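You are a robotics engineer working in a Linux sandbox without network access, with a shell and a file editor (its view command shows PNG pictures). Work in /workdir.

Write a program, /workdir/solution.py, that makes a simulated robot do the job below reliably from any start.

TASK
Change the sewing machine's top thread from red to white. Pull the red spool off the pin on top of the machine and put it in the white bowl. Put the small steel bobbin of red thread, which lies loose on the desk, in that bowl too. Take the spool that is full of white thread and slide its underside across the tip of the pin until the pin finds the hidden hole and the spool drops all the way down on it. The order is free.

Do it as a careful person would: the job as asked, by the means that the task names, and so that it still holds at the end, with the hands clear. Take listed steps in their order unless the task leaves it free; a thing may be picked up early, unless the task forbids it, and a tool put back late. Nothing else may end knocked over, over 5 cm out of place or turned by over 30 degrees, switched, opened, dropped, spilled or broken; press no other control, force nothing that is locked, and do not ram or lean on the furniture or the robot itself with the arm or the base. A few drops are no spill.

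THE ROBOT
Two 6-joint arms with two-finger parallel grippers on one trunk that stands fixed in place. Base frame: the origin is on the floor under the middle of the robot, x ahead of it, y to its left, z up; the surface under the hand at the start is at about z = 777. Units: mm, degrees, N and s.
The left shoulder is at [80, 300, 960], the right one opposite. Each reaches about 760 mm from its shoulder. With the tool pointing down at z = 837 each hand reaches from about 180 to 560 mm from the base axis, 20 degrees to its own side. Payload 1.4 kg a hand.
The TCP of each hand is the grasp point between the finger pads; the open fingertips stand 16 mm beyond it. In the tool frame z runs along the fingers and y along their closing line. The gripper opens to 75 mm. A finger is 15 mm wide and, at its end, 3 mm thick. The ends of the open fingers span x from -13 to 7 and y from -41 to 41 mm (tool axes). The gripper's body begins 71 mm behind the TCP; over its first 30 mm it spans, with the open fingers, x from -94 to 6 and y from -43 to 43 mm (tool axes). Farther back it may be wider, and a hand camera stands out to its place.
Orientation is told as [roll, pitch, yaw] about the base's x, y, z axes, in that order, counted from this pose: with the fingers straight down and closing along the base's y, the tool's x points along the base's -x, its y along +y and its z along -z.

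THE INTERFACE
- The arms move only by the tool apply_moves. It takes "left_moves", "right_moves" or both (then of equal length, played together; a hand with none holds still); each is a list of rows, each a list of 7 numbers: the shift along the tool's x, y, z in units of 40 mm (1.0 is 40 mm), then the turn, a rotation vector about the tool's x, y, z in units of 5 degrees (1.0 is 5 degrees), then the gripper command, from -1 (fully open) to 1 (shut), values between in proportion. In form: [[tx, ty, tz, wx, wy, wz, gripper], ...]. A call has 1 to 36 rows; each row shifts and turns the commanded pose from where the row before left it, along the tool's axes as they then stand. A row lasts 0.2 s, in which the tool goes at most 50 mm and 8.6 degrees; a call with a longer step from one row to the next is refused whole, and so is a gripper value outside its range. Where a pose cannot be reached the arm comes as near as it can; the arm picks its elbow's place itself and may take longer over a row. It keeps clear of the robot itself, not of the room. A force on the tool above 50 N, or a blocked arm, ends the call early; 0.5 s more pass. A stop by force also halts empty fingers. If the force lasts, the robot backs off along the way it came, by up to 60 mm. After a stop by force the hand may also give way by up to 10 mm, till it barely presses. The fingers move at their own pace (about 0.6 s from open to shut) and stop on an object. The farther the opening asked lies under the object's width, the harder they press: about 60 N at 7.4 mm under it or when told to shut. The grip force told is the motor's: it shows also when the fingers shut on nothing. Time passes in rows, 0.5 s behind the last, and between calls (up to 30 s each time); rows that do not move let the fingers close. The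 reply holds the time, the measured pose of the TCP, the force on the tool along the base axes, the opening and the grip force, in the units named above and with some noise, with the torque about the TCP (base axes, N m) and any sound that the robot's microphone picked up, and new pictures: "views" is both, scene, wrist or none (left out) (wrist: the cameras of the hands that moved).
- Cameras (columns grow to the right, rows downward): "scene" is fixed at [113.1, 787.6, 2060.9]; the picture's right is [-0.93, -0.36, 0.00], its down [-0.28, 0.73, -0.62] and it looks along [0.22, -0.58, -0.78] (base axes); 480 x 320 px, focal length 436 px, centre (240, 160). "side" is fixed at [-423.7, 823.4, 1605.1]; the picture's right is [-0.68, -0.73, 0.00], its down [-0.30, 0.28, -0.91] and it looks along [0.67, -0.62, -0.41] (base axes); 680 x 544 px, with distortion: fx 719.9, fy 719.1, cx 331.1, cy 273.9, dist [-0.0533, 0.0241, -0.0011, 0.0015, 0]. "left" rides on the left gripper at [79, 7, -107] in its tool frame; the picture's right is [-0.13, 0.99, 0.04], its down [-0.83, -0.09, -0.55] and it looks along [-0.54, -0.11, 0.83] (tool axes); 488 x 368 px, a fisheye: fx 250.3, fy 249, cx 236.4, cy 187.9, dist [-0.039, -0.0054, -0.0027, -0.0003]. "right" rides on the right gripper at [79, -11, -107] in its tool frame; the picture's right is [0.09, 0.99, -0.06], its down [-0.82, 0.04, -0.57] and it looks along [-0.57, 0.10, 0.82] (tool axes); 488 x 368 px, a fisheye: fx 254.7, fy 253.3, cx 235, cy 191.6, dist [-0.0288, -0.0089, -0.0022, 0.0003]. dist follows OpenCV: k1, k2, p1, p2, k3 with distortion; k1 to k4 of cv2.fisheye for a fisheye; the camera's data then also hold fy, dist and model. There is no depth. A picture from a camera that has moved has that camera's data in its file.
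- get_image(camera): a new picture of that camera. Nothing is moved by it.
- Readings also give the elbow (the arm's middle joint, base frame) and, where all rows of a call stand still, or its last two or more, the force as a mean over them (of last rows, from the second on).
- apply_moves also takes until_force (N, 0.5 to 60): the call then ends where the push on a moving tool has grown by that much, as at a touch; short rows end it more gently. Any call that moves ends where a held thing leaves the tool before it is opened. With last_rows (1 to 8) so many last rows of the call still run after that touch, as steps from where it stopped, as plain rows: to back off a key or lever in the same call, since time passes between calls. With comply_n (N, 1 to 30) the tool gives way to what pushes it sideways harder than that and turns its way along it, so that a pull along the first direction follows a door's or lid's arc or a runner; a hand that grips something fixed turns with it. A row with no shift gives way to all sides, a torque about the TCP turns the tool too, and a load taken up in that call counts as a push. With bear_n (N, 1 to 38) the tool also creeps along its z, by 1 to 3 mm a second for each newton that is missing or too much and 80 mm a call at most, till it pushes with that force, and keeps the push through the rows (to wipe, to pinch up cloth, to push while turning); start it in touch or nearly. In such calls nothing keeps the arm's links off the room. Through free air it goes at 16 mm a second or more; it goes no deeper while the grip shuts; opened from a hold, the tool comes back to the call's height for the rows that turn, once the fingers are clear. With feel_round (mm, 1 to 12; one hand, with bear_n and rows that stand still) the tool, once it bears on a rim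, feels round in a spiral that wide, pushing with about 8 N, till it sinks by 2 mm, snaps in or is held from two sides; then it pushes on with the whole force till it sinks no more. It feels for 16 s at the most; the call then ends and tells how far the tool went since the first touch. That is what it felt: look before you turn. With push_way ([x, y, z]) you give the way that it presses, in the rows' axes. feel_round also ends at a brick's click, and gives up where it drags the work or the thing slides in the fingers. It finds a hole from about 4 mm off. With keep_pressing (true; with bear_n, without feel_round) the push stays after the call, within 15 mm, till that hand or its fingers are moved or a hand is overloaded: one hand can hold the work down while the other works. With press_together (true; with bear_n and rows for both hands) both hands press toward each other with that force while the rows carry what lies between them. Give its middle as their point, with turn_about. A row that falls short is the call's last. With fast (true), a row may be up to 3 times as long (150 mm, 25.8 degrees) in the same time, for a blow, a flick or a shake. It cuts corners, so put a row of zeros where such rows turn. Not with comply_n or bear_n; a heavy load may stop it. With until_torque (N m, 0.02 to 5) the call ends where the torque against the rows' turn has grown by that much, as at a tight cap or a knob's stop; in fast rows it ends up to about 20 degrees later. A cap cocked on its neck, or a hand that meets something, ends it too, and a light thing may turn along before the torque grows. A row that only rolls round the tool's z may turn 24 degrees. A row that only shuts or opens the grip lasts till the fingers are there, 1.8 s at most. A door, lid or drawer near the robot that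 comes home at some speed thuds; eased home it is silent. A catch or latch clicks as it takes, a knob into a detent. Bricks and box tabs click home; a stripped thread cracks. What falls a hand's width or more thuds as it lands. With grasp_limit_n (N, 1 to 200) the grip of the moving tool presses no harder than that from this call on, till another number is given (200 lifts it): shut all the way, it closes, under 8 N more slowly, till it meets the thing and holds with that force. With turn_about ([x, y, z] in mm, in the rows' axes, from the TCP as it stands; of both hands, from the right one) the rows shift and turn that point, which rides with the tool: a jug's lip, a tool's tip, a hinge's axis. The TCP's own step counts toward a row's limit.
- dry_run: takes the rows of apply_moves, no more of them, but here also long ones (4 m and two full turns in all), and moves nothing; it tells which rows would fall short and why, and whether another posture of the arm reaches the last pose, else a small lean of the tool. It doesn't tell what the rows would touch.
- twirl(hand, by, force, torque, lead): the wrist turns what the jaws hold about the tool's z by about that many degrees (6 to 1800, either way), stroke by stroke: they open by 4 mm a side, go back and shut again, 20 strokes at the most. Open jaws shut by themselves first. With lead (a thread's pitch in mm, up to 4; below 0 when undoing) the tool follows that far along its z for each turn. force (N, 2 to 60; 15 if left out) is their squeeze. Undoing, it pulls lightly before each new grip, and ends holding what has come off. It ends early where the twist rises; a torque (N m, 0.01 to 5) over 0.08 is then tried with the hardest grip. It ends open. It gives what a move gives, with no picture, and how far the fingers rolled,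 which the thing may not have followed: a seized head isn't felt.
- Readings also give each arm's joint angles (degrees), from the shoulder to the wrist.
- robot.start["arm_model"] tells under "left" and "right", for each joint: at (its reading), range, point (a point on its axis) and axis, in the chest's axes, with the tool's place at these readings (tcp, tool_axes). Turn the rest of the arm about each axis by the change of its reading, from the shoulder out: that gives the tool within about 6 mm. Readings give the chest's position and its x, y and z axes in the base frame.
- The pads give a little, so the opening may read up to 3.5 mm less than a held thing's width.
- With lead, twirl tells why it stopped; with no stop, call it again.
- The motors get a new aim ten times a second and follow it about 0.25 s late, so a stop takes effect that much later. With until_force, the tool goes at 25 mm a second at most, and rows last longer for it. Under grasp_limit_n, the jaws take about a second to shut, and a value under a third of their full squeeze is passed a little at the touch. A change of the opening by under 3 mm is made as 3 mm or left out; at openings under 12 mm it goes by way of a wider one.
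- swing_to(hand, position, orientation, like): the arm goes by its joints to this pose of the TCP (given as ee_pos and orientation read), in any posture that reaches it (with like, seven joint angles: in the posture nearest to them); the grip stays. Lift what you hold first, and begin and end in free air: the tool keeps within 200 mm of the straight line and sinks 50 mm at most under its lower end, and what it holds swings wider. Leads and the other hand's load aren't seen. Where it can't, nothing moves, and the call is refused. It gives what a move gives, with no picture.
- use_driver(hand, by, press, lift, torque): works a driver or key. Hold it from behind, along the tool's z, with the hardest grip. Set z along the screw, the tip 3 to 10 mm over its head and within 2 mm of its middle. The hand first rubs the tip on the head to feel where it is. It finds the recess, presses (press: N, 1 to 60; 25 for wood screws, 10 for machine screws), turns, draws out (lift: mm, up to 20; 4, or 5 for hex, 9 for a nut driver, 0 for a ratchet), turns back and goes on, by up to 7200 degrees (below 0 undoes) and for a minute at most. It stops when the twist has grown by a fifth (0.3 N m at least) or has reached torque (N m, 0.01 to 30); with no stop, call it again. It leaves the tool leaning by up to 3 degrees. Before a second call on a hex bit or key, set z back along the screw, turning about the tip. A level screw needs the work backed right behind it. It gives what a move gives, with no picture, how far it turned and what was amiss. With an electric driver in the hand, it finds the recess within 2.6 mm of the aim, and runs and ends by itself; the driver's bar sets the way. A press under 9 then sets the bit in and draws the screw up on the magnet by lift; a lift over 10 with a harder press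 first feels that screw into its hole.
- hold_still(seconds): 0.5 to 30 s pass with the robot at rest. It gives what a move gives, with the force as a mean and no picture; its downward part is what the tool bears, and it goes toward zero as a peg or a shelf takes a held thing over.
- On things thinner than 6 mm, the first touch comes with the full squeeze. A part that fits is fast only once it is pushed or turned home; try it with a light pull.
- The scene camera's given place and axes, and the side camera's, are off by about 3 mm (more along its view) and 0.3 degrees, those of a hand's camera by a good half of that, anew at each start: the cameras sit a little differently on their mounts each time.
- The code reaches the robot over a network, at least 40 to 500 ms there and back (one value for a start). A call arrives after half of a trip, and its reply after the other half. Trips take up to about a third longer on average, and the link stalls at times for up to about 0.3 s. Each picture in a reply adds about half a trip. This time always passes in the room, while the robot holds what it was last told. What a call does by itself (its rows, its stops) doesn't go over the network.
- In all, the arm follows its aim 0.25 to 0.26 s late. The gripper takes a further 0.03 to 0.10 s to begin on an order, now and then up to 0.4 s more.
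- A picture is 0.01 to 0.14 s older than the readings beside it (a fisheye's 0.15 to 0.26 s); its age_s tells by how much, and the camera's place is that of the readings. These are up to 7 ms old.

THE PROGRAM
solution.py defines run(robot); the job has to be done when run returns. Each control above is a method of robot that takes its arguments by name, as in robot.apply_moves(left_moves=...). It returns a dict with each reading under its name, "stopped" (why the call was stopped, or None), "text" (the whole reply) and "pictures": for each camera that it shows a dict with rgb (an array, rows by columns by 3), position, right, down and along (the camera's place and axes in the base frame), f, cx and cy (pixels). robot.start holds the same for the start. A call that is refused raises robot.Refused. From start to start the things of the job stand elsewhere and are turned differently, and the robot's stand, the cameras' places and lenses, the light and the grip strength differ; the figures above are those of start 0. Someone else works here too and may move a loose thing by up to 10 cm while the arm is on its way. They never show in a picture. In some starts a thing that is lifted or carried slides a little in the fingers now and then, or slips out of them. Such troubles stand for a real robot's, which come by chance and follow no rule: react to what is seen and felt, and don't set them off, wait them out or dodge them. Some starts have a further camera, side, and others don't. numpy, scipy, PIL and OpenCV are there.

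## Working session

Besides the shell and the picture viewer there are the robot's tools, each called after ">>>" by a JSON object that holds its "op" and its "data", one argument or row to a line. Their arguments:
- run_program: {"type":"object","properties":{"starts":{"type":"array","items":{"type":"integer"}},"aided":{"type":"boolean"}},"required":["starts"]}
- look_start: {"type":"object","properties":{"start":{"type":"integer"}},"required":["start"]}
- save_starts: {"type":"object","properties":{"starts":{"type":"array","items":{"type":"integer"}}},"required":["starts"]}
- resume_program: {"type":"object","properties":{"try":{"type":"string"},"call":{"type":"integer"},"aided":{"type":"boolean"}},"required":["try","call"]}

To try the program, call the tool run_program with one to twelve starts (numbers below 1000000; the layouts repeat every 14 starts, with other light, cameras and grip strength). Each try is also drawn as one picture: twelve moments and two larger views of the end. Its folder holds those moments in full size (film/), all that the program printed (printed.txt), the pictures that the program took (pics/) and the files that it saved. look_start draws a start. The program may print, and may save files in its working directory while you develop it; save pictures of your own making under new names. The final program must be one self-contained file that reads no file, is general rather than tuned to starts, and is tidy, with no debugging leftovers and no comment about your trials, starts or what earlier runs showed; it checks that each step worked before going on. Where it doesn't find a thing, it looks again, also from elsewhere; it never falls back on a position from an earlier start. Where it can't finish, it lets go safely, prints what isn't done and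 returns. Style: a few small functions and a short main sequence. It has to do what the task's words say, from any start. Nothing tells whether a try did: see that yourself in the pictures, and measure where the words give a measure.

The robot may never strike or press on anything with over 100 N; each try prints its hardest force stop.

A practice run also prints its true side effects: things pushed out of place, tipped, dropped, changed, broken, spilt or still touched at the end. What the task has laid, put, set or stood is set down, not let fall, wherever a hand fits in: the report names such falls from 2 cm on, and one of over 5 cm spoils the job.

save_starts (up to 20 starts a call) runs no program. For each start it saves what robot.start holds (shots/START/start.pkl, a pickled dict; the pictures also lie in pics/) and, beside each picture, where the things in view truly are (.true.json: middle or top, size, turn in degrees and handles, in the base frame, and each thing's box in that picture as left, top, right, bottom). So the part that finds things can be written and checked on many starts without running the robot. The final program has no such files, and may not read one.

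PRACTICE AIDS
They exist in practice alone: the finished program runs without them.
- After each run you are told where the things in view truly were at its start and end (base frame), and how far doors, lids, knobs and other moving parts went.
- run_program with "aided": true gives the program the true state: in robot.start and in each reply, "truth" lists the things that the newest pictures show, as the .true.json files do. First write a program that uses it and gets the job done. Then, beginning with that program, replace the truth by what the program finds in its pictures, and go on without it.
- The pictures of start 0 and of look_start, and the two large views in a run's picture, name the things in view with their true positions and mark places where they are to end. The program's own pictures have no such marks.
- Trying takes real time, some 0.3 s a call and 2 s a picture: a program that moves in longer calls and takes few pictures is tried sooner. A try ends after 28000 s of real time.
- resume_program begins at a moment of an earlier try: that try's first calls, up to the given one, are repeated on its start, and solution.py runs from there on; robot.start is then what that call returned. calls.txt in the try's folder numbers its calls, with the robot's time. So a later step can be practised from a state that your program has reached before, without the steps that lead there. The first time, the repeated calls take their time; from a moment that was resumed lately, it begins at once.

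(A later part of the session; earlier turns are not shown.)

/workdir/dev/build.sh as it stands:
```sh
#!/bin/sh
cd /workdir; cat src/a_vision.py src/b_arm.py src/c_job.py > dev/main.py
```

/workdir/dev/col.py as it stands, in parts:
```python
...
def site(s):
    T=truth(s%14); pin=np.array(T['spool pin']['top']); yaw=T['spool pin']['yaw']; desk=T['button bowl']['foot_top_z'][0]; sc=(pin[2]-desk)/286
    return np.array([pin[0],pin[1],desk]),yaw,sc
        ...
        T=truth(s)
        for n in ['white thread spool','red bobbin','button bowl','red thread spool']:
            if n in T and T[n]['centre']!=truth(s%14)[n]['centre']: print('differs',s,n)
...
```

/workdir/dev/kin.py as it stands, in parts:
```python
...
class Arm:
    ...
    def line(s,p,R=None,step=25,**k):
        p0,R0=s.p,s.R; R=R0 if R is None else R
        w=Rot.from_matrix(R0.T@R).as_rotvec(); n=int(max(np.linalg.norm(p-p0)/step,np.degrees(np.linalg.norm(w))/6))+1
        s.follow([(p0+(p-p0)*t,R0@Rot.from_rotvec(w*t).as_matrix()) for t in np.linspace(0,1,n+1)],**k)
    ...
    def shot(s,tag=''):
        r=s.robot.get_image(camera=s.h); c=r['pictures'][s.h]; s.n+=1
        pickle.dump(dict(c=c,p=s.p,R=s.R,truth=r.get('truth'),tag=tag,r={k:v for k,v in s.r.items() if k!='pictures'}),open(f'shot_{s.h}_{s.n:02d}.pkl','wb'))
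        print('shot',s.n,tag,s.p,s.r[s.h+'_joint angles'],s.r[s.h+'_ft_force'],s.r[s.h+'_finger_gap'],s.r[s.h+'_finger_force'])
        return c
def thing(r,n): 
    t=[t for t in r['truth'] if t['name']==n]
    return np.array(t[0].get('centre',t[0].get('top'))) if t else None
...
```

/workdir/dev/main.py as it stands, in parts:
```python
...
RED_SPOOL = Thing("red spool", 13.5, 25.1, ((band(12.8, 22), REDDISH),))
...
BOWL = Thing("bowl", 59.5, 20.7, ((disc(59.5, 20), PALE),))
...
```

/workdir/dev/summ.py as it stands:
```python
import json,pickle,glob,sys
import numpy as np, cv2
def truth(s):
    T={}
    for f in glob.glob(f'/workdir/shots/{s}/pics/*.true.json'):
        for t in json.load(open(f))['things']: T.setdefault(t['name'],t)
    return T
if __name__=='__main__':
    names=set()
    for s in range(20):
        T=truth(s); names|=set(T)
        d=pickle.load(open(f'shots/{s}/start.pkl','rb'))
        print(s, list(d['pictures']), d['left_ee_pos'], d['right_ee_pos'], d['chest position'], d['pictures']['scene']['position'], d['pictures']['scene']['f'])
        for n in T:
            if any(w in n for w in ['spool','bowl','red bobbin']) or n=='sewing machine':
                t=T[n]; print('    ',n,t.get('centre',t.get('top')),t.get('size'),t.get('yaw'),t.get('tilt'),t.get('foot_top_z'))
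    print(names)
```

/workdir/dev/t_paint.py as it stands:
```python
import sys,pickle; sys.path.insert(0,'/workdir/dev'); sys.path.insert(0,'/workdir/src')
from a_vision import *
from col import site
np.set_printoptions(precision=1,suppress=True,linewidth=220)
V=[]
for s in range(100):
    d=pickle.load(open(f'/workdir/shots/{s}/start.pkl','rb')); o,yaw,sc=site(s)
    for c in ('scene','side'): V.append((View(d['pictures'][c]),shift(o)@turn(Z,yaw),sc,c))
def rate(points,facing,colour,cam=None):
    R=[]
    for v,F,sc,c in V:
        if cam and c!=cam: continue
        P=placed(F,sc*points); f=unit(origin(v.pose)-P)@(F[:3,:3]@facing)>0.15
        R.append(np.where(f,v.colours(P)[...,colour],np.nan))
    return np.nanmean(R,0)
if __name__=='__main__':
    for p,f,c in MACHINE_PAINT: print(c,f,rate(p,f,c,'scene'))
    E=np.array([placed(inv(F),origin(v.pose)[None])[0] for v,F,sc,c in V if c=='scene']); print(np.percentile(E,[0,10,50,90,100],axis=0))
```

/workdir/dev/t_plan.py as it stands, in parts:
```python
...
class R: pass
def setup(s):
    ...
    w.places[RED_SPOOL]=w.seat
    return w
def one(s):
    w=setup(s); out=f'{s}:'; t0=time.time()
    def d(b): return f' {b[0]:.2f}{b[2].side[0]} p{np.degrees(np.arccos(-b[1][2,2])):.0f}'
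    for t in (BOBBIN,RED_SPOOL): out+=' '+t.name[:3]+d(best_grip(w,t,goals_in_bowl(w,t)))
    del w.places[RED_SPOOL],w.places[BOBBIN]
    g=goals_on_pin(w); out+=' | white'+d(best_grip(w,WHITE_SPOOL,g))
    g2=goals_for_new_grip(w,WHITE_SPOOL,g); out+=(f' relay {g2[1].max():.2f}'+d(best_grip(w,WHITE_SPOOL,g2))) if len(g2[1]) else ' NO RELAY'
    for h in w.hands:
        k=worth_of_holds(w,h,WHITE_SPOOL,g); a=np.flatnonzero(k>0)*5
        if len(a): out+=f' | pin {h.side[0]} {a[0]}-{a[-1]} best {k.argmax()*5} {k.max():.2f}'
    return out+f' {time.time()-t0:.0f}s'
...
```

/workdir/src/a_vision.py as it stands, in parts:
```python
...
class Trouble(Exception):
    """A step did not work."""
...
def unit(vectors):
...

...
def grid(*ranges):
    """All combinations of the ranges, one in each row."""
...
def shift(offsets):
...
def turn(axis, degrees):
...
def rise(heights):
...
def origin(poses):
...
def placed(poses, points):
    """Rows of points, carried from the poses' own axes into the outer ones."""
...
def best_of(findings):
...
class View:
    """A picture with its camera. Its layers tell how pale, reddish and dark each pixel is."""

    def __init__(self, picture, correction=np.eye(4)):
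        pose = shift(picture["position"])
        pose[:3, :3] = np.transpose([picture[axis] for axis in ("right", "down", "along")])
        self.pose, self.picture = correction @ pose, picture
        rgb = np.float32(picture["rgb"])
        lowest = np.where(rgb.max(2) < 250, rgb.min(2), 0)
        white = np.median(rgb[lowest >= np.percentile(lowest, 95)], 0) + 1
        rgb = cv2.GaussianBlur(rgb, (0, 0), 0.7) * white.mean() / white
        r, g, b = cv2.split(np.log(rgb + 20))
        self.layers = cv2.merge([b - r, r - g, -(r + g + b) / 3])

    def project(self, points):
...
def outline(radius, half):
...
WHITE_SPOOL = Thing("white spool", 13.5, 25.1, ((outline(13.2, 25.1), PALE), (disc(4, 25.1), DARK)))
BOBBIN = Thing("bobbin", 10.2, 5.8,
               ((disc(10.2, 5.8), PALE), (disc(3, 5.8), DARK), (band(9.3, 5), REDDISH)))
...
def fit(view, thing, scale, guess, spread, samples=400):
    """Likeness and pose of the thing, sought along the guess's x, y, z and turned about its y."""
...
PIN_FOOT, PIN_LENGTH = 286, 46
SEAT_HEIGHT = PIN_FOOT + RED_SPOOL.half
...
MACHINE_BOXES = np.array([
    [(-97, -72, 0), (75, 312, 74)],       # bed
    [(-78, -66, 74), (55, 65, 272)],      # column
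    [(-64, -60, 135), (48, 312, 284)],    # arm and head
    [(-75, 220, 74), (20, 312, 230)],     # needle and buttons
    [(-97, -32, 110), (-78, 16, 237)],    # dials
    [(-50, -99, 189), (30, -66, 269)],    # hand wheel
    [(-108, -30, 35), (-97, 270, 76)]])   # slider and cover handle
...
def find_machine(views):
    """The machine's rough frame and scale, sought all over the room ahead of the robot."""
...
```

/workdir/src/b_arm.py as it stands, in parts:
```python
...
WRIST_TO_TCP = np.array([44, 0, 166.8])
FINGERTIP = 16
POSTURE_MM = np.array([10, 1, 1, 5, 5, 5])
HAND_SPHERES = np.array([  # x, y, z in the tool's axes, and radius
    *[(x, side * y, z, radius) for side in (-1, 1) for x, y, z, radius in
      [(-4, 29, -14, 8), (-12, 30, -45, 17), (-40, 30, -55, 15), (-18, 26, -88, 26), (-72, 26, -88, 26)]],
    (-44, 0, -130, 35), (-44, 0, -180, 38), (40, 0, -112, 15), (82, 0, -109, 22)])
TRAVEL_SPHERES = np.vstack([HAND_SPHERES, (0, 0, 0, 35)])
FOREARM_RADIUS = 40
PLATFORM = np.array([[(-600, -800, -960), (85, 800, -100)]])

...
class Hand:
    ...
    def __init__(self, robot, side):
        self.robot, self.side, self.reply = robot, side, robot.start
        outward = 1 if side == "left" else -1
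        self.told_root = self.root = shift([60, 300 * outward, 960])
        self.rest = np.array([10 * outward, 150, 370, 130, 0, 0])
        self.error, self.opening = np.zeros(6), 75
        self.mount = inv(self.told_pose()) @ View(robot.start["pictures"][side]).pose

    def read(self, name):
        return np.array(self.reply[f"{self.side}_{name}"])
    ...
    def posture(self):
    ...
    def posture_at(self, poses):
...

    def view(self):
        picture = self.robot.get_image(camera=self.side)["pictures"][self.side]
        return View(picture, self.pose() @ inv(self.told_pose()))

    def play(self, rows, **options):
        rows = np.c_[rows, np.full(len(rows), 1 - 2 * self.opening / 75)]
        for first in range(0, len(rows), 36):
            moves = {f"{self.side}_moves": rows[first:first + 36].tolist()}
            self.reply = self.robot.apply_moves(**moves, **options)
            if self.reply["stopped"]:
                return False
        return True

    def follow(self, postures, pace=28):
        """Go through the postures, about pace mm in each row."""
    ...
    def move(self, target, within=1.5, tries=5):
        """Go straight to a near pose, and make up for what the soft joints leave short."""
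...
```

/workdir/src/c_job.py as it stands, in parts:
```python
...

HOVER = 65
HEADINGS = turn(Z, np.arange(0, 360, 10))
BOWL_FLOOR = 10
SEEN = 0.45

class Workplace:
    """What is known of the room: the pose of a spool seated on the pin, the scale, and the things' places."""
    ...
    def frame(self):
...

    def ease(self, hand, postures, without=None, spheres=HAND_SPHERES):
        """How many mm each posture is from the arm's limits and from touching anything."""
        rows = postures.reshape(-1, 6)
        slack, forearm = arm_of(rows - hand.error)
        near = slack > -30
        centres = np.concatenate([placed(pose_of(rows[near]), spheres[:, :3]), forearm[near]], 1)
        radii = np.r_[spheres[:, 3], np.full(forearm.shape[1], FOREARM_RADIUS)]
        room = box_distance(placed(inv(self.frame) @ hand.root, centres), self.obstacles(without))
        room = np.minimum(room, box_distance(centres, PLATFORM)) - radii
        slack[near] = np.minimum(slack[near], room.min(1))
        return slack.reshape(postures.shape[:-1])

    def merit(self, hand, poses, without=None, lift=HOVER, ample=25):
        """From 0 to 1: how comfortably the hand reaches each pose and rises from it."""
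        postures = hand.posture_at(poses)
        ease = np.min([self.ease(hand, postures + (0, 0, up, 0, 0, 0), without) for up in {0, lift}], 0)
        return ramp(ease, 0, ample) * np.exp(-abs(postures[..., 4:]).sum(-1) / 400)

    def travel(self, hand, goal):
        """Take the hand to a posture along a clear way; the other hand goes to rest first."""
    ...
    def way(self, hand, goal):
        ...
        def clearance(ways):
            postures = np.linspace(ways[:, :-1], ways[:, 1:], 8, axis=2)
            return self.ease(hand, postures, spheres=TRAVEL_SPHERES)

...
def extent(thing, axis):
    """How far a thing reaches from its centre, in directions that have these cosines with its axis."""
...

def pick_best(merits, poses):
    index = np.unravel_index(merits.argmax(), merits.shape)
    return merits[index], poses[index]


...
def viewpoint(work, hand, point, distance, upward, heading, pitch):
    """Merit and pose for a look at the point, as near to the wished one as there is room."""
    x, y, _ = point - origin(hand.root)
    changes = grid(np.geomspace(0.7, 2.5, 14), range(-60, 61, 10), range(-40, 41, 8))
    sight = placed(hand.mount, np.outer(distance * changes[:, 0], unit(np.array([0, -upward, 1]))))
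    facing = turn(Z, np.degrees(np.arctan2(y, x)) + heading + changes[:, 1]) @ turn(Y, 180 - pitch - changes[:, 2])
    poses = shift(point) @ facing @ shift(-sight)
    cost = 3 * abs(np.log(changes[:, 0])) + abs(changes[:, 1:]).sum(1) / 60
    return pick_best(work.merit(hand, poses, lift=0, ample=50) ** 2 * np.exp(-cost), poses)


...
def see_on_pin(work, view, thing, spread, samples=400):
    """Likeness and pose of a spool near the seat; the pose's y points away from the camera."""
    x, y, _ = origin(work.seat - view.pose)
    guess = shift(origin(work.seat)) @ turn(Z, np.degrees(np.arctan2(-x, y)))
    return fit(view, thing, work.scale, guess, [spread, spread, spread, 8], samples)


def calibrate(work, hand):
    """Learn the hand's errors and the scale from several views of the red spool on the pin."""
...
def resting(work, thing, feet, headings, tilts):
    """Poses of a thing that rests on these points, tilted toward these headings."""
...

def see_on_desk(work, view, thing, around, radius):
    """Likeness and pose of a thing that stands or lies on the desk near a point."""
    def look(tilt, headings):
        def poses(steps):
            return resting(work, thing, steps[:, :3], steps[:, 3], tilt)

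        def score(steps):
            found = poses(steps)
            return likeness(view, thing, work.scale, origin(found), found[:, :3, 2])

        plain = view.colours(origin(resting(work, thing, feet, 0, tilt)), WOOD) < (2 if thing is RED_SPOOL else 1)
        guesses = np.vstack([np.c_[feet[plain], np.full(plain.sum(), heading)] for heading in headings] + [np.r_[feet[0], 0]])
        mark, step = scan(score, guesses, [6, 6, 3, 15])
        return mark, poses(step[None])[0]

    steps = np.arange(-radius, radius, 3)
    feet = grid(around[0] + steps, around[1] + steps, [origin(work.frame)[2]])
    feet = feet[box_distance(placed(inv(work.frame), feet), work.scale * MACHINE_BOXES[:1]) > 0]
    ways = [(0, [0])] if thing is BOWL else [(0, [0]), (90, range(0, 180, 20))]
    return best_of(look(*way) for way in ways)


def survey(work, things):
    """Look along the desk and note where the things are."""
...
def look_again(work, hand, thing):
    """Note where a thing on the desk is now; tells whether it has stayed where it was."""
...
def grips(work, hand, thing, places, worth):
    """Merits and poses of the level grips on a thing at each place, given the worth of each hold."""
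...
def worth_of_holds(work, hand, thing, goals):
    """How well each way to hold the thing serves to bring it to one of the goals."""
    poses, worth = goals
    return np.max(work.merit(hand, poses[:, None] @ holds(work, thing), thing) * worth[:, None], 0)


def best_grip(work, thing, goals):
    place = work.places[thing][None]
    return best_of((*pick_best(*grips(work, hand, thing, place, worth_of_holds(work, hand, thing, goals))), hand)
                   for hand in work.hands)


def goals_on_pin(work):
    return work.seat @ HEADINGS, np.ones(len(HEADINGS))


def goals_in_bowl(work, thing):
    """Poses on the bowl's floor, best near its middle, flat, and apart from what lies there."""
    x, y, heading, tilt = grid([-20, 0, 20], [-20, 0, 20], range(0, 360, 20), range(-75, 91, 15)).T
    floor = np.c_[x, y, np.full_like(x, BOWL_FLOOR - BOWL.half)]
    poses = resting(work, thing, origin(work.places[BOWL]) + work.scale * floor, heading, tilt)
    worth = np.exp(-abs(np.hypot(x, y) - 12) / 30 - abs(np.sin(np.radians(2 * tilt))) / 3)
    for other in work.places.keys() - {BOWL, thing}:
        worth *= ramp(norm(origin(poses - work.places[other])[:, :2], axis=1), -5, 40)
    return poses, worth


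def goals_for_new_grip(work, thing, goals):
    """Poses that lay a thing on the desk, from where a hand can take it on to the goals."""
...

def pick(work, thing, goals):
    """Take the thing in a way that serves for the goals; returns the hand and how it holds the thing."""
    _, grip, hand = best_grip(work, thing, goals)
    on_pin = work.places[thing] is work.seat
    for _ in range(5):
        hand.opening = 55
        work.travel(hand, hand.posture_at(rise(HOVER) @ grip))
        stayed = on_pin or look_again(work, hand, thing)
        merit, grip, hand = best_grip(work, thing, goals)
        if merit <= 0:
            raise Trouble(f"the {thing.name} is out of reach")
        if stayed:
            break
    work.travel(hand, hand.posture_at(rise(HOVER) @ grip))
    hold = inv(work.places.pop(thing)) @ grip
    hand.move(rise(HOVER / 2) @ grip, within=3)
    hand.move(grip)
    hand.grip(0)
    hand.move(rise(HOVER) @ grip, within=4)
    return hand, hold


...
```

```bash
cd /workdir; cat > dev/t_hard.py <<'EOF'
from t_plan import *
for s in (2,9,13,12):
    w=setup(s); print(s,'seat',origin(w.seat),'scale %.2f'%w.scale,'yaw %.0f'%np.degrees(np.arctan2(w.seat[1,0],w.seat[0,0])),'bowl',origin(w.places[BOWL]))
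    for h in w.hands:
        if norm(origin(w.seat-h.root))>800: continue
        print(' ',h.side,'r=%.0f'%norm(origin(w.seat-h.root)[:2]))
        for up,back in ((7,5),(0,5),(14,5)):
            o=[]
            for p in range(75,111,5):
                P=w.seat@turn(Z,np.arange(0,360,3))@rise(up)@turn(Y,180-p)@rise(-back); q=h.posture_at(P)
                lo=w.ease(h,q,RED_SPOOL); d=516.3-np.hypot(q[:,1],q[:,2]+46*w.scale+6); k=np.argmax(np.minimum(lo,2*d))
                o.append(f'{p}:{lo[k]:.0f}/{d[k]:.0f}(a{q[k,4]:.0f})')
            print('   up',up,' '.join(o))
EOF
cd dev; python3 t_hard.py
```

```text
2 seat [ 703. -447. 1141.] scale 1.07 yaw -45 bowl [ 349. -537.  830.]
  right r=660
   up 7 75:5/-25(a-1) 80:1/-6(a-1) 85:2/12(a7) 90:-4/28(a7) 95:-10/34(a-25) 100:-14/-3(a59) 105:-20/4(a57) 110:-24/50(a-35)
   up 0 75:5/-21(a-1) 80:1/-1(a-1) 85:0/7(a-25) 90:-4/23(a-25) 95:-10/37(a-25) 100:-14/-0(a59) 105:-20/6(a57) 110:-24/53(a-35)
   up 14 75:3/-30(a-1) 80:1/-10(a-1) 85:5/6(a11) 90:-4/24(a7) 95:-10/30(a-25) 100:-14/-6(a59) 105:-20/1(a57) 110:-24/47(a-35)
9 seat [ 744.  297. 1112.] scale 1.04 yaw 39 bowl [795.  59. 810.]
  left r=684
   up 7 75:2/-26(a-0) 80:-1/-7(a-0) 85:7/3(a-20) 90:3/16(a-24) 95:-4/29(a-24) 100:-10/36(a-28) 105:-17/40(a-31) 110:-24/16(a-47)
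   up 0 75:4/-22(a-0) 80:-1/-3(a-0) 85:8/4(a-24) 90:3/19(a-24) 95:-4/32(a-24) 100:-10/39(a-28) 105:-17/43(a-31) 110:-24/18(a-47)
   up 14 75:-5/-30(a-0) 80:-1/-11(a-0) 85:4/2(a-16) 90:3/12(a-24) 95:-4/25(a-24) 100:-10/33(a-28) 105:-17/38(a-31) 110:-24/14(a-47)
13 seat [ 762. -191. 1121.] scale 1.06 yaw -7 bowl [ 604. -430.  813.]
  right r=710
   up 7 75:-52/-53(a1) 80:-17/-34(a1) 85:-2/-17(a1) 90:-9/-4(a-11) 95:-10/7(a-15) 100:-14/-6(a39) 105:-19/2(a38) 110:-26/29(a20)
   up 0 75:-45/-49(a1) 80:-10/-30(a1) 85:-7/-14(a1) 90:-4/-2(a-15) 95:-10/11(a-15) 100:-14/-3(a39) 105:-19/4(a38) 110:-26/31(a20)
   up 14 75:-59/-57(a1) 80:-24/-38(a1) 85:3/-21(a1) 90:-9/-6(a1) 95:-10/4(a-15) 100:-16/17(a-11) 105:-19/-1(a38) 110:-26/26(a20)
12 seat [ 595.  563. 1130.] scale 1.07 yaw 40 bowl [724. 252. 820.]
  left r=596
   up 7 75:24/24(a-18) 80:15/49(a6) 85:8/67(a10) 90:1/84(a10) 95:-6/100(a10) 100:-12/115(a6) 105:-19/127(a2) 110:-26/130(a-18)
   up 0 75:20/34(a5) 80:13/53(a10) 85:7/72(a10) 90:1/89(a10) 95:-6/104(a10) 100:-12/119(a6) 105:-19/131(a2) 110:-26/133(a-18)
   up 14 75:27/20(a-18) 80:17/40(a-19) 85:9/63(a6) 90:1/80(a10) 95:-6/96(a10) 100:-12/111(a6) 105:-19/123(a2) 110:-26/126(a-18)
```

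```bash
cd /workdir/dev; cat > t_edge.py <<'EOF'
from t_paint import *
L=[]
for i,(v,F,sc,c) in enumerate(V):
    e=placed(inv(F),origin(v.pose)[None])[0]/sc
    L.append((abs(e[0]+75),i,e))
L.sort(key=lambda t:t[0]); T=[]
for _,i,e in L[:8]:
    v,F,sc,c=V[i]; d=unit(e-[-75,0,230]); u=unit(np.cross(d,X))
    xs=np.arange(-130,40,0.5); ts=np.arange(-110,110,0.5)
    P=np.array([0,0,230])+xs[None,:,None]*X+ts[:,None,None]*u
    Q=placed(F,sc*P.reshape(-1,3)).reshape(P.shape)
    im=cv2.remap(v.picture['rgb'],np.float32(v.project(Q)-.5),None,cv2.INTER_CUBIC)[...,::-1].copy()
    for x in (-97,-78,-64,0):
        for y in range(0,440,20): cv2.line(im,((x+130)*2,y),((x+130)*2,y+6),(255,0,0),1)
    cv2.putText(im,f'{i//2} {e.round()}',(5,15),0,.45,(0,255,255)); T.append(im)
cv2.imwrite('s.png',np.vstack([np.hstack(T[:4]),np.hstack(T[4:])]))
EOF
python3 t_edge.py
```

```text
(no output)
```

View /workdir/dev/s.png

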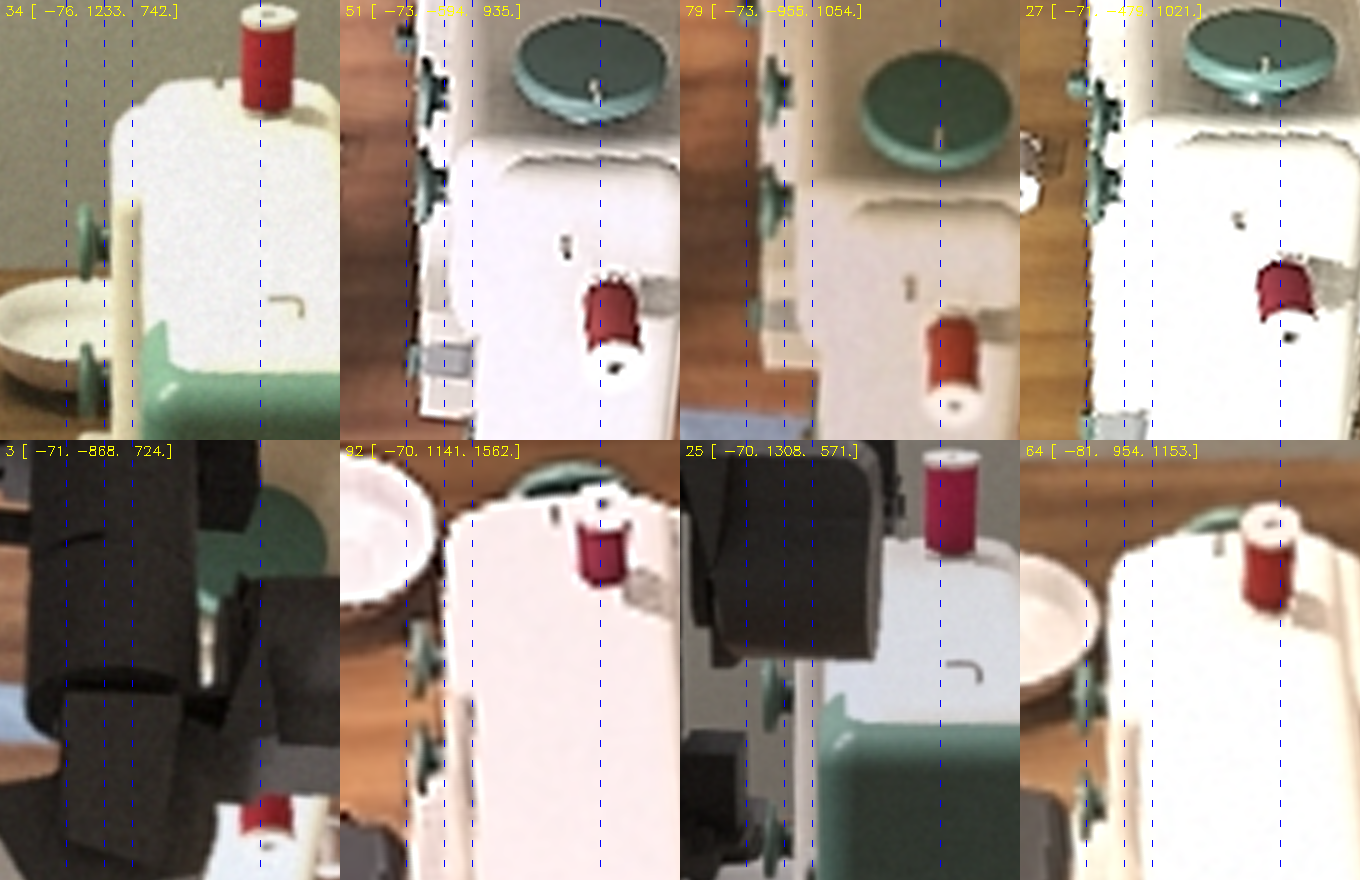

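```bash
cd /workdir/dev; cat > t_cube.py <<'EOF'
import sys,pickle; sys.path.insert(0,'/workdir/src')
from a_vision import *
L=[]
for s in range(100):
    d=pickle.load(open(f'/workdir/shots/{s}/start.pkl','rb'))
    for c in ('scene','side'):
        for h in ('left','right'):
            p=np.array(d['pictures'][h]['position']); e=np.array(d['pictures'][c]['position'])-p
            L.append((abs(unit(e)[1])**3*d['pictures'][c]['f']/norm(e),d['pictures'][c],p,np.array(d['pictures'][h]['along'])))
L.sort(key=lambda t:-t[0]); T=[]
for _,c,p,a in L[:10]:
    v=View(c); xs=np.arange(-45,45,1/3); Q=p+xs[None,:,None]*X-xs[:,None,None]*Z
    im=cv2.remap(c['rgb'],np.float32(v.project(Q)-.5),None,cv2.INTER_CUBIC)[...,::-1].copy(); im=np.uint8(255*(im/255)**.6)
    cv2.circle(im,(135,135),2,(0,255,0),-1); cv2.circle(im,(135,135),60,(0,255,0),1); cv2.line(im,(135,135),(int(135+80*a[0]),int(135-80*a[2])),(0,255,255)); T.append(im)
cv2.imwrite('s.png',np.vstack([np.hstack(T[:5]),np.hstack(T[5:])]))
EOF
python3 t_cube.py
```

```text
(no output)
```

View /workdir/dev/s.png

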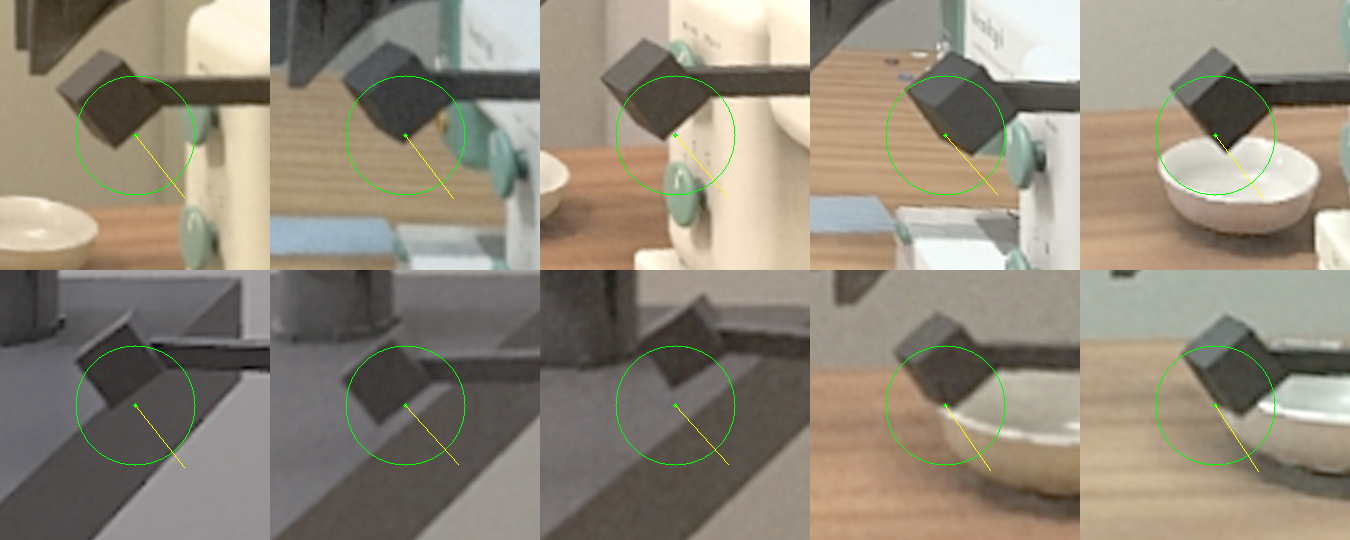

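```bash
cd /workdir; python3 - <<'EOF'
s=open('src/b_arm.py').read()
s=s.replace(", (40, 0, -112, 15), (82, 0, -109, 22)])",", (40, 0, -122, 12)])").replace("TRAVEL_SPHERES = np.vstack([HAND_SPHERES, (0, 0, 0, 35)])\nFOREARM_RADIUS = 40\n","FOREARM_RADIUS, CAMERA_RADIUS, LOAD_RADIUS = 40, 17, 35\n")
s=s.replace('''View(robot.start["pictures"][side]).pose
''','''View(robot.start["pictures"][side]).pose
        self.spheres = np.vstack([HAND_SPHERES, np.r_[origin(self.mount @ rise(-12)), CAMERA_RADIUS]])
''')
s=s.replace('''    def view(self):''','''    def lifted(self, poses, height):
        """The poses raised by height; at the end of the arm's reach they also tip up a little."""
        poses = rise(height) @ poses
        stretch = norm(self.posture_at(poses)[..., 1:3], axis=-1)
        return poses @ shift(30 * X) @ turn(Y, -np.clip((stretch - 500) / 4, 0, height / 5)) @ shift(-30 * X)

    def view(self):''')
open('src/b_arm.py','w').write(s)
s=open('src/a_vision.py').read()
s=s.replace("[(-97, -72, 0), (75, 312, 74)], ","[(-94, -72, 0), (78, 308, 74)], ").replace("(55, 65, 272)","(55, 52, 268)").replace("[(-97, -32, 110)","[(-95, -32, 110)")
open('src/a_vision.py','w').write(s)
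s=open('src/c_job.py').read()
s=s.replace("without=None, spheres=HAND_SPHERES):","without=None, load=-20):").replace("        near = slack > -30\n","        near, spheres = slack > -30, np.vstack([hand.spheres, (0, 0, 0, load)])\n").replace("spheres=TRAVEL_SPHERES","load=LOAD_RADIUS")
s=s.replace("np.min([self.ease(hand, postures + (0, 0, up, 0, 0, 0), without) for up in {0, lift}], 0)","self.ease(hand, postures, without)\n        above = hand.posture_at(hand.lifted(poses[ease > 0], lift))\n        ease[ease > 0] = np.minimum(ease[ease > 0], self.ease(hand, above, without))")
s=s.replace("HOVER = 65","HOVER = 62").replace("BOWL_FLOOR = 10\n","""BOWL_SPOTS = np.array([  # from the bowl's foot: ahead, aside and up, and the spot's worth
    (16, 0, 10, 1), (0, 16, 10, 1), (0, -16, 10, 1), (-16, 0, 10, 1),
    (-10, 0, 22, 0.3), (-28, 0, 32, 0.1), (-34, 0, 42, 0.05), (-42, 0, 48, 0.02)])
""")
i=s.index("def goals_in_bowl"); j=s.index("    for other in work.places.keys() - {BOWL")
s=s[:i]+'''def goals_in_bowl(work, thing):
    """Poses in the bowl, best flat on its floor and apart from what lies there."""
    bowl = work.places[BOWL] @ rise(-work.scale * BOWL.half)
    bearings = [bearing(origin(bowl - hand.root)) for hand in work.hands]
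    spot, heading, tilt = grid(range(len(BOWL_SPOTS)), np.add.outer(bearings, [-25, 0, 25]), range(-75, 91, 5)).T
    spots = BOWL_SPOTS[spot.astype(int)]
    poses = resting(work, thing, origin(shift(origin(bowl)) @ turn(Z, heading) @ shift(work.scale * spots[:, :3])), heading, tilt)
    worth = spots[:, 3] * (1 - abs(np.sin(np.radians(2 * tilt))) / 4)
'''+s[j:]
s=s.replace("def pick_best(","def bearing(vector):\n    return np.degrees(np.arctan2(vector[1], vector[0]))\n\n\ndef pick_best(")
s=s.replace("    x, y, _ = point - origin(hand.root)\n","").replace("np.degrees(np.arctan2(y, x)) + heading","bearing(point - origin(hand.root)) + heading")
s=s.replace("    x, y, _ = origin(work.seat - view.pose)\n","").replace("np.degrees(np.arctan2(-x, y))","bearing(origin(work.seat - view.pose)) - 90")
s=s.replace("* worth[:, None], 0)","* worth[:, None], 0, initial=0)")
i=s.index("def pick(work")
s=s[:i]+'''def close_in(work, plan, watched):
    """Bring a hand down toward the planned pose, planning anew whenever the watched thing has moved."""
    heights = [HOVER, HOVER / 2]
    for _ in range(8):
        merit, pose, hand = plan()
        if merit <= 0:
            raise Trouble("out of reach")
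        if not heights:
            return hand, pose
        if heights[0] == HOVER:
            work.travel(hand, hand.posture_at(hand.lifted(pose, HOVER)))
        hand.move(hand.lifted(pose, heights.pop(0)), within=4)
        if watched and not look_again(work, hand, watched):
            heights = [HOVER, HOVER / 2]
    raise Trouble(f"the {watched.name} does not stay in place")


def check_grip(work, hand, thing):
    if abs(hand.read("finger_gap") + 2 - 2 * work.scale * thing.radius) > 7:
        raise Trouble(f"the {thing.name} is not in the {hand.side} hand")


def see_hold(work, hand, thing, hold):
    """The tool's pose in the axes of the thing that it holds, from the hand's camera."""
    check_grip(work, hand, thing)
    mark, pose = fit(hand.view(), thing, work.scale, hand.pose() @ inv(hold), [8, 3, 10, 20], 3000)
    return inv(pose) @ hand.pose() if mark > 0.2 else hold


def pick(work, thing, goals):
    """Take the thing in a way that serves for the goals; returns the hand and how it holds the thing."""
    worths = {hand: worth_of_holds(work, hand, thing, goals) for hand in work.hands}
    on_pin = work.places[thing] is work.seat
    hand, grip = close_in(work, lambda: best_grip(work, thing, worths), None if on_pin else thing)
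    hold = inv(work.places.pop(thing)) @ grip
    hand.move(grip)
    hand.grip(0)
    check_grip(work, hand, thing)
    hand.move(hand.lifted(grip, HOVER), within=3)
    return hand, see_hold(work, hand, thing, hold)


def best_goal(work, hand, hold, goals):
    poses, worth = goals
    return *pick_best(work.merit(hand, poses @ hold) * worth * nearness(hand, poses @ hold), poses @ hold), hand


def let_go(hand):
    hand.grip(hand.read("finger_gap") + 14)
    hand.move(hand.lifted(hand.pose(), HOVER), within=6)
    hand.opening = OPEN


def put_in_bowl(work, thing):
    hand, hold = fetch(work, thing, goals_in_bowl(work, thing))
    _, pose = close_in(work, lambda: best_goal(work, hand, hold, goals_in_bowl(work, thing)), BOWL)
    hand.move(pose, within=2.5)
    let_go(hand)
    work.places[thing] = pose @ inv(hold)


def fetch(work, thing, goals):
    """Pick the thing up for the goals; where no grip serves, first lay it down for a better one."""
    def merit(goals):
        return best_grip(work, thing, {hand: worth_of_holds(work, hand, thing, goals) for hand in work.hands})[0]

    direct = merit(goals)
    if direct < 0.2 and merit(between := goals_for_new_grip(work, thing, goals)) > direct:
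        hand, hold = pick(work, thing, between)
        _, pose = close_in(work, lambda: best_goal(work, hand, hold, between), None)
        hand.move(pose)
        let_go(hand)
        work.places[thing] = pose @ inv(hold)
        look_again(work, hand, thing)
    return pick(work, thing, goals)


def put_on_pin(work, thing):
    """Bear the spool's underside on the pin's tip, slide it round until it sinks, and let it down."""
    hand, hold = fetch(work, thing, goals_on_pin(work))
    _, seated, _ = best_goal(work, hand, hold, goals_on_pin(work))
    work.travel(hand, hand.posture_at(hand.lifted(seated, HOVER)))
    hold = see_hold(work, hand, thing, hold)
    _, seated, _ = best_goal(work, hand, hold, goals_on_pin(work))
    hand.move(hand.lifted(seated, work.scale * PIN_LENGTH + 5), within=1, tries=8)
    hand.view()
    hand.play(np.zeros((4, 6)), bear_n=6, feel_round=8, push_way=list(-hand.pose()[2, :3]))
    hand.view()
    if origin(hand.pose() - seated)[2] > work.scale * PIN_LENGTH - 12:
        raise Trouble("the pin did not find the hole")
    hand.move(hand.lifted(seated, 6), within=4)
    let_go(hand)
    hand.view()


def run(robot):
    work = Workplace(robot)
    for hand in work.hands:
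        hand.follow([hand.posture() + (0, -100, 40, 0, 0, 0), hand.rest])
    fixed = [name for name in robot.start["pictures"] if name not in ("left", "right")]
    pictures = [reply["pictures"][name] for name in fixed for reply in (robot.start, robot.get_image(camera=name))]
    frame, work.scale = find_machine([View(picture) for picture in pictures])
    work.places[RED_SPOOL] = work.seat = frame @ rise(work.scale * SEAT_HEIGHT)
    work.hands = [hand for hand in work.hands if norm(origin(work.seat - hand.root)) < 900]
    for hand in work.hands:
        calibrate(work, hand)
    survey(work, {BOWL, BOBBIN, WHITE_SPOOL})
    put_in_bowl(work, BOBBIN)
    put_in_bowl(work, RED_SPOOL)
    put_on_pin(work, WHITE_SPOOL)
    for hand in work.hands:
        work.travel(hand, hand.rest)
'''
i=s.index("def best_grip"); j=s.index("def goals_on_pin")
s=s[:i]+'''def nearness(hand, poses):
    """A factor that favours poses right under the hand, so that a plan is kept once it is begun."""
    change = (hand.posture_at(poses) - hand.posture()) * POSTURE_MM * (1, 1, 0, 1, 1, 1)
    return 1 + np.exp(-norm(change, axis=-1) / 60)


def best_grip(work, thing, worths):
    found = {hand: grips(work, hand, thing, work.places[thing][None], worth) for hand, worth in worths.items()}
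    return best_of((*pick_best(merits * nearness(hand, poses), poses), hand) for hand, (merits, poses) in found.items())


'''+s[j:]
open('src/c_job.py','w').write(s)
s=open('src/b_arm.py').read()
s=s.replace("np.zeros(6), 75","np.zeros(6), OPEN").replace("FINGERTIP = 16\n","FINGERTIP, OPEN = 16, 52\n")
open('src/b_arm.py','w').write(s)
s=open('src/a_vision.py').read()
s=s.replace("    [(-50, -99, 189)","    [(-28, -28, 284), (3, 3, 332)],       # pin and bobbin winder\n    [(-50, -99, 189)") if 0 else s
open('src/a_vision.py','w').write(s)
s=open('dev/t_plan.py').read()
s=s.replace("def one(s):","_bg=best_grip\ndef best_grip(w,t,g): return _bg(w,t,{h:worth_of_holds(w,h,t,g) for h in w.hands})\ndef one(s):")
open('dev/t_plan.py','w').write(s)
EOF
sh dev/build.sh; OMP_NUM_THREADS=1 python3 dev/t_plan.py
```

```text
0: bob 0.82r p35 red 0.76r p65 | white 0.03l p60 relay 0.91 0.46l p50 | pin l 60-95 best 70 0.98 | pin r 65-95 best 70 0.99 8s
1: bob 0.69r p30 red 0.84l p60 | white 0.03l p60 relay 0.93 0.46l p50 | pin l 60-100 best 80 0.98 | pin r 60-100 best 80 1.00 8s
2: bob 1.01r p20 red 0.68r p80 | white 0.00l p0 relay 0.76 0.38r p50 | pin r 75-90 best 80 0.85 5s
3: bob 0.65r p25 red 0.94r p30 | white 0.97r p30 relay 0.96 0.61l p45 | pin l 45-100 best 85 0.99 | pin r 30-100 best 30 0.99 10s
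4: bob 0.89r p30 red 0.81r p60 | white 0.25r p55 relay 0.90 0.47r p50 | pin r 55-95 best 75 0.99 5s
5: bob 0.66r p25 red 0.92r p40 | white 0.95r p40 relay 0.95 0.61l p45 | pin l 45-100 best 85 1.00 | pin r 40-100 best 80 1.00 9s
6: bob 0.84r p35 red 0.80r p65 | white 0.02r p60 relay 0.87 0.44r p45 | pin r 60-95 best 75 0.98 5s
7: bob 0.58r p35 red 0.86l p50 | white 0.91l p50 relay 0.94 0.53l p50 | pin l 45-100 best 85 0.99 | pin r 60-100 best 80 0.99 8s
8: bob 0.73r p25 red 0.91l p45 | white 0.91l p50 relay 0.94 0.59l p50 | pin l 45-100 best 80 0.99 | pin r 50-100 best 75 0.98 10s
9: bob 0.01l p30 red 0.02l p80 | white 0.00l p0 relay 0.76 0.42l p50 | pin l 75-95 best 80 0.82 3s
10: bob 0.60r p35 red 0.90r p40 | white 0.93r p40 relay 0.94 0.53l p40 | pin l 35-100 best 80 0.98 | pin r 40-100 best 80 0.99 10s
11: bob 0.63r p40 red 0.96r p30 | white 0.90r p40 relay 0.95 0.61l p45 | pin l 45-100 best 85 0.99 | pin r 30-100 best 30 0.99 11s
12: bob 0.70l p10 red 0.80l p65 | white 0.00l p0 relay 0.80 0.40l p45 | pin l 65-95 best 75 0.98 4s
13: bob 0.92r p25 red 0.26r p85 | white 0.00l p0 relay 0.33 0.15r p50 | pin r 85-90 best 85 0.39 3s
```

```bash
cd /workdir; python3 - <<'EOF'
s=open('src/a_vision.py').read()
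s=s.replace("    [(-50, -99, 189)","    [(-3, -3, 284), (3, 3, 332)],         # pin\n    [(-50, -99, 189)")
open('src/a_vision.py','w').write(s)
EOF
cat > dev/harness.py <<'EOF'
"""Wraps dev/main.py with logging (log.txt), and saves each view (v_NNN.pkl) with overlays (o_NNN.png)."""
import sys,pickle,time,traceback,functools
import numpy as np, cv2
import main as M
np.set_printoptions(precision=1,suppress=True,linewidth=220)
S=dict(n=0,depth=0,truth={},clock=0,work=None)
def log(*a):
    with open('log.txt','a') as f: print(f"{S['clock']:5.0f}",' '*S['depth'],*a,file=f)
class Proxy:
    def __init__(s,r): s._r=r
    def __getattr__(s,k):
        v=getattr(s._r,k)
        if k not in ('apply_moves','get_image','hold_still'): return v
        def f(**a):
            r=v(**a); S['clock']=r.get('clock',S['clock'])
            for t in r.get('truth') or []: S['truth'][t['name']]=t
            if k=='apply_moves':
                extra=[l for l in r['text'].split('\n') if l and not l.startswith(('left_','right_','chest','clock','left joints','right joints'))]
                if extra or r['stopped']: log('!!',r['stopped'],extra)
            return r
        return f
def pose_text(p): return f"{p[:3,3]} tilt {np.degrees(np.arccos(np.clip(abs(p[2,2]),0,1))):.0f} hd {np.degrees(np.arctan2(-p[0,1],p[1,1])):.0f}"
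def overlay(view,thing,scale,pose,mark):
    if not hasattr(view,'n'): return
    if not hasattr(view,'im'): view.im=np.ascontiguousarray(view.picture['rgb'][...,::-1])
    c=pose[:3,3]; a=pose[:3,2]; e=view.pose[:3,3]-c; a=a if a@e>0 else -a; y=M.unit(np.cross(a,e)); F=scale*np.stack([np.cross(y,a),y,a])
    for p in view.project(c+M.outline(thing.radius,thing.half)@F)[::2]: cv2.circle(view.im,(int(p[0]),int(p[1])),1,(0,255,0),-1)
    cv2.putText(view.im,f'{thing.name[:3]} {mark:.2f}',(int(p[0]),int(p[1])+14),0,.45,(255,0,0)); cv2.imwrite(f'o_{view.n:03d}.png',view.im)
def wrap(owner,name,after=None,before=None):
    if not hasattr(owner,name): return
    f=getattr(owner,name)
    @functools.wraps(f)
    def g(*a,**k):
        if before: before(*a,**k); S['depth']+=1
        try: r=f(*a,**k)
        except M.Trouble as e:
            if not hasattr(e,'told'): log('TROUBLE',name,e); e.told=1
            raise
        finally:
            if before: S['depth']-=1
        if after: after(r,*a,**k)
        return r
    setattr(owner,name,g)
def on_view(v,hand):
    S['n']+=1; v.n=S['n']; w=S['work']; S['view']=v
    pickle.dump(dict(picture=v.picture,pose=v.pose,tool=hand.pose(),side=hand.side,told=hand.posture()-hand.error,gap=hand.read('finger_gap'),truth=dict(S['truth']),seat=w.seat,scale=w.scale),open(f'v_{v.n:03d}.pkl','wb'))
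    cv2.imwrite(f'o_{v.n:03d}.png',v.picture['rgb'][...,::-1])
def on_fit(r,view,thing,scale,guess,*a,**k):
    overlay(view,thing,scale,r[1],r[0]); d=np.linalg.inv(guess)@r[1]
    log(f'fit v{view.n} {thing.name} {r[0]:.2f} off {d[:3,3]} turn {np.degrees(np.arctan2(d[0,2],d[2,2])):.1f} dist {np.linalg.norm((r[1]-view.pose)[:3,3]):.0f}')
    pickle.dump(('fit',view.n,thing.name,scale,guess,a,r),open('calls.pkl','ab'))
def on_desk(r,work,view,thing,around,radius,*a,**k):
    overlay(view,thing,work.scale,r[1],r[0]); log(f'desk v{view.n} {thing.name} {r[0]:.2f} {pose_text(r[1])} off {(r[1][:3,3]-around)[:2]} dz {r[1][2,3]-work.frame[2,3]-work.scale*M.extent(thing,r[1][2,2]):.1f}')
    pickle.dump(('desk',view.n,thing.name,work.scale,around,radius,r),open('calls.pkl','ab'))
def on_move(r,hand,target,*a,**k): log(f'move {hand.side[0]} {pose_text(target)} err {(hand.pose()-target)[:3,3]} F {hand.read("ft_force")} gap {hand.read("finger_gap")}')
def on_play(r,hand,rows,**k):
    if 'bear_n' in k or 'until_force' in k: log('felt',pose_text(hand.pose()),hand.read('ft_force'))
def on_machine(r,views):
    t=S['truth'].get('red thread spool'); p=S['truth'].get('spool pin'); seat=(r[0]@M.rise(r[1]*M.SEAT_HEIGHT))
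    log('machine',pose_text(seat),f'scale {r[1]:.3f}','true',t and t['centre'],p and p['yaw'])
def install():
    wrap(M.Workplace,'__init__',lambda r,w,*a:S.update(work=w))
    wrap(M.Hand,'view',on_view); wrap(M,'fit',on_fit); wrap(M,'see_on_desk',on_desk); wrap(M.Hand,'move',on_move); wrap(M.Hand,'play',on_play); wrap(M,'find_machine',on_machine)
    wrap(M.Hand,'grip',lambda r,h,o,*a,**k:log('grip',h.side[0],o,'gap',h.read('finger_gap'),h.read('finger_force')))
    wrap(M,'calibrate',lambda r,w,h:log('calibrated',h.side,h.error[3:],'spool',(w.seat-h.root+h.told_root)[:3,3],f'scale {w.scale:.3f}'),lambda w,h:log('calibrate',h.side))
    for n in ('survey','pick','fetch','put_in_bowl','put_on_pin','let_go','lay_down','recover','slide_on','attempt'):
        wrap(M,n,None,lambda *a,n=n,**k:log(n,*[x.name for x in a if isinstance(x,M.Thing)]))
    wrap(M,'best_goal',lambda r,*a,**k:log(f'goal {r[0]:.2f} {pose_text(r[1])}')); wrap(M,'best_grip',lambda r,*a,**k:log(f'grip? {r[0]:.2f} {r[2].side[0]} {pose_text(r[1])}'))
def run(robot):
    install(); t=time.process_time()
    for x in robot.start.get('truth') or []: S['truth'][x['name']]=x
    try: M.run(Proxy(robot))
    except Exception: log(traceback.format_exc()); print(traceback.format_exc()[-300:])
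    log(f'end cpu {time.process_time()-t:.0f}')
EOF
cat > solution.py <<'EOF'
import sys
sys.path.insert(0, '/workdir/dev')
from harness import run
EOF
cp solution.py dev/stub.py; sh dev/build.sh
```

```text
(no output)
```

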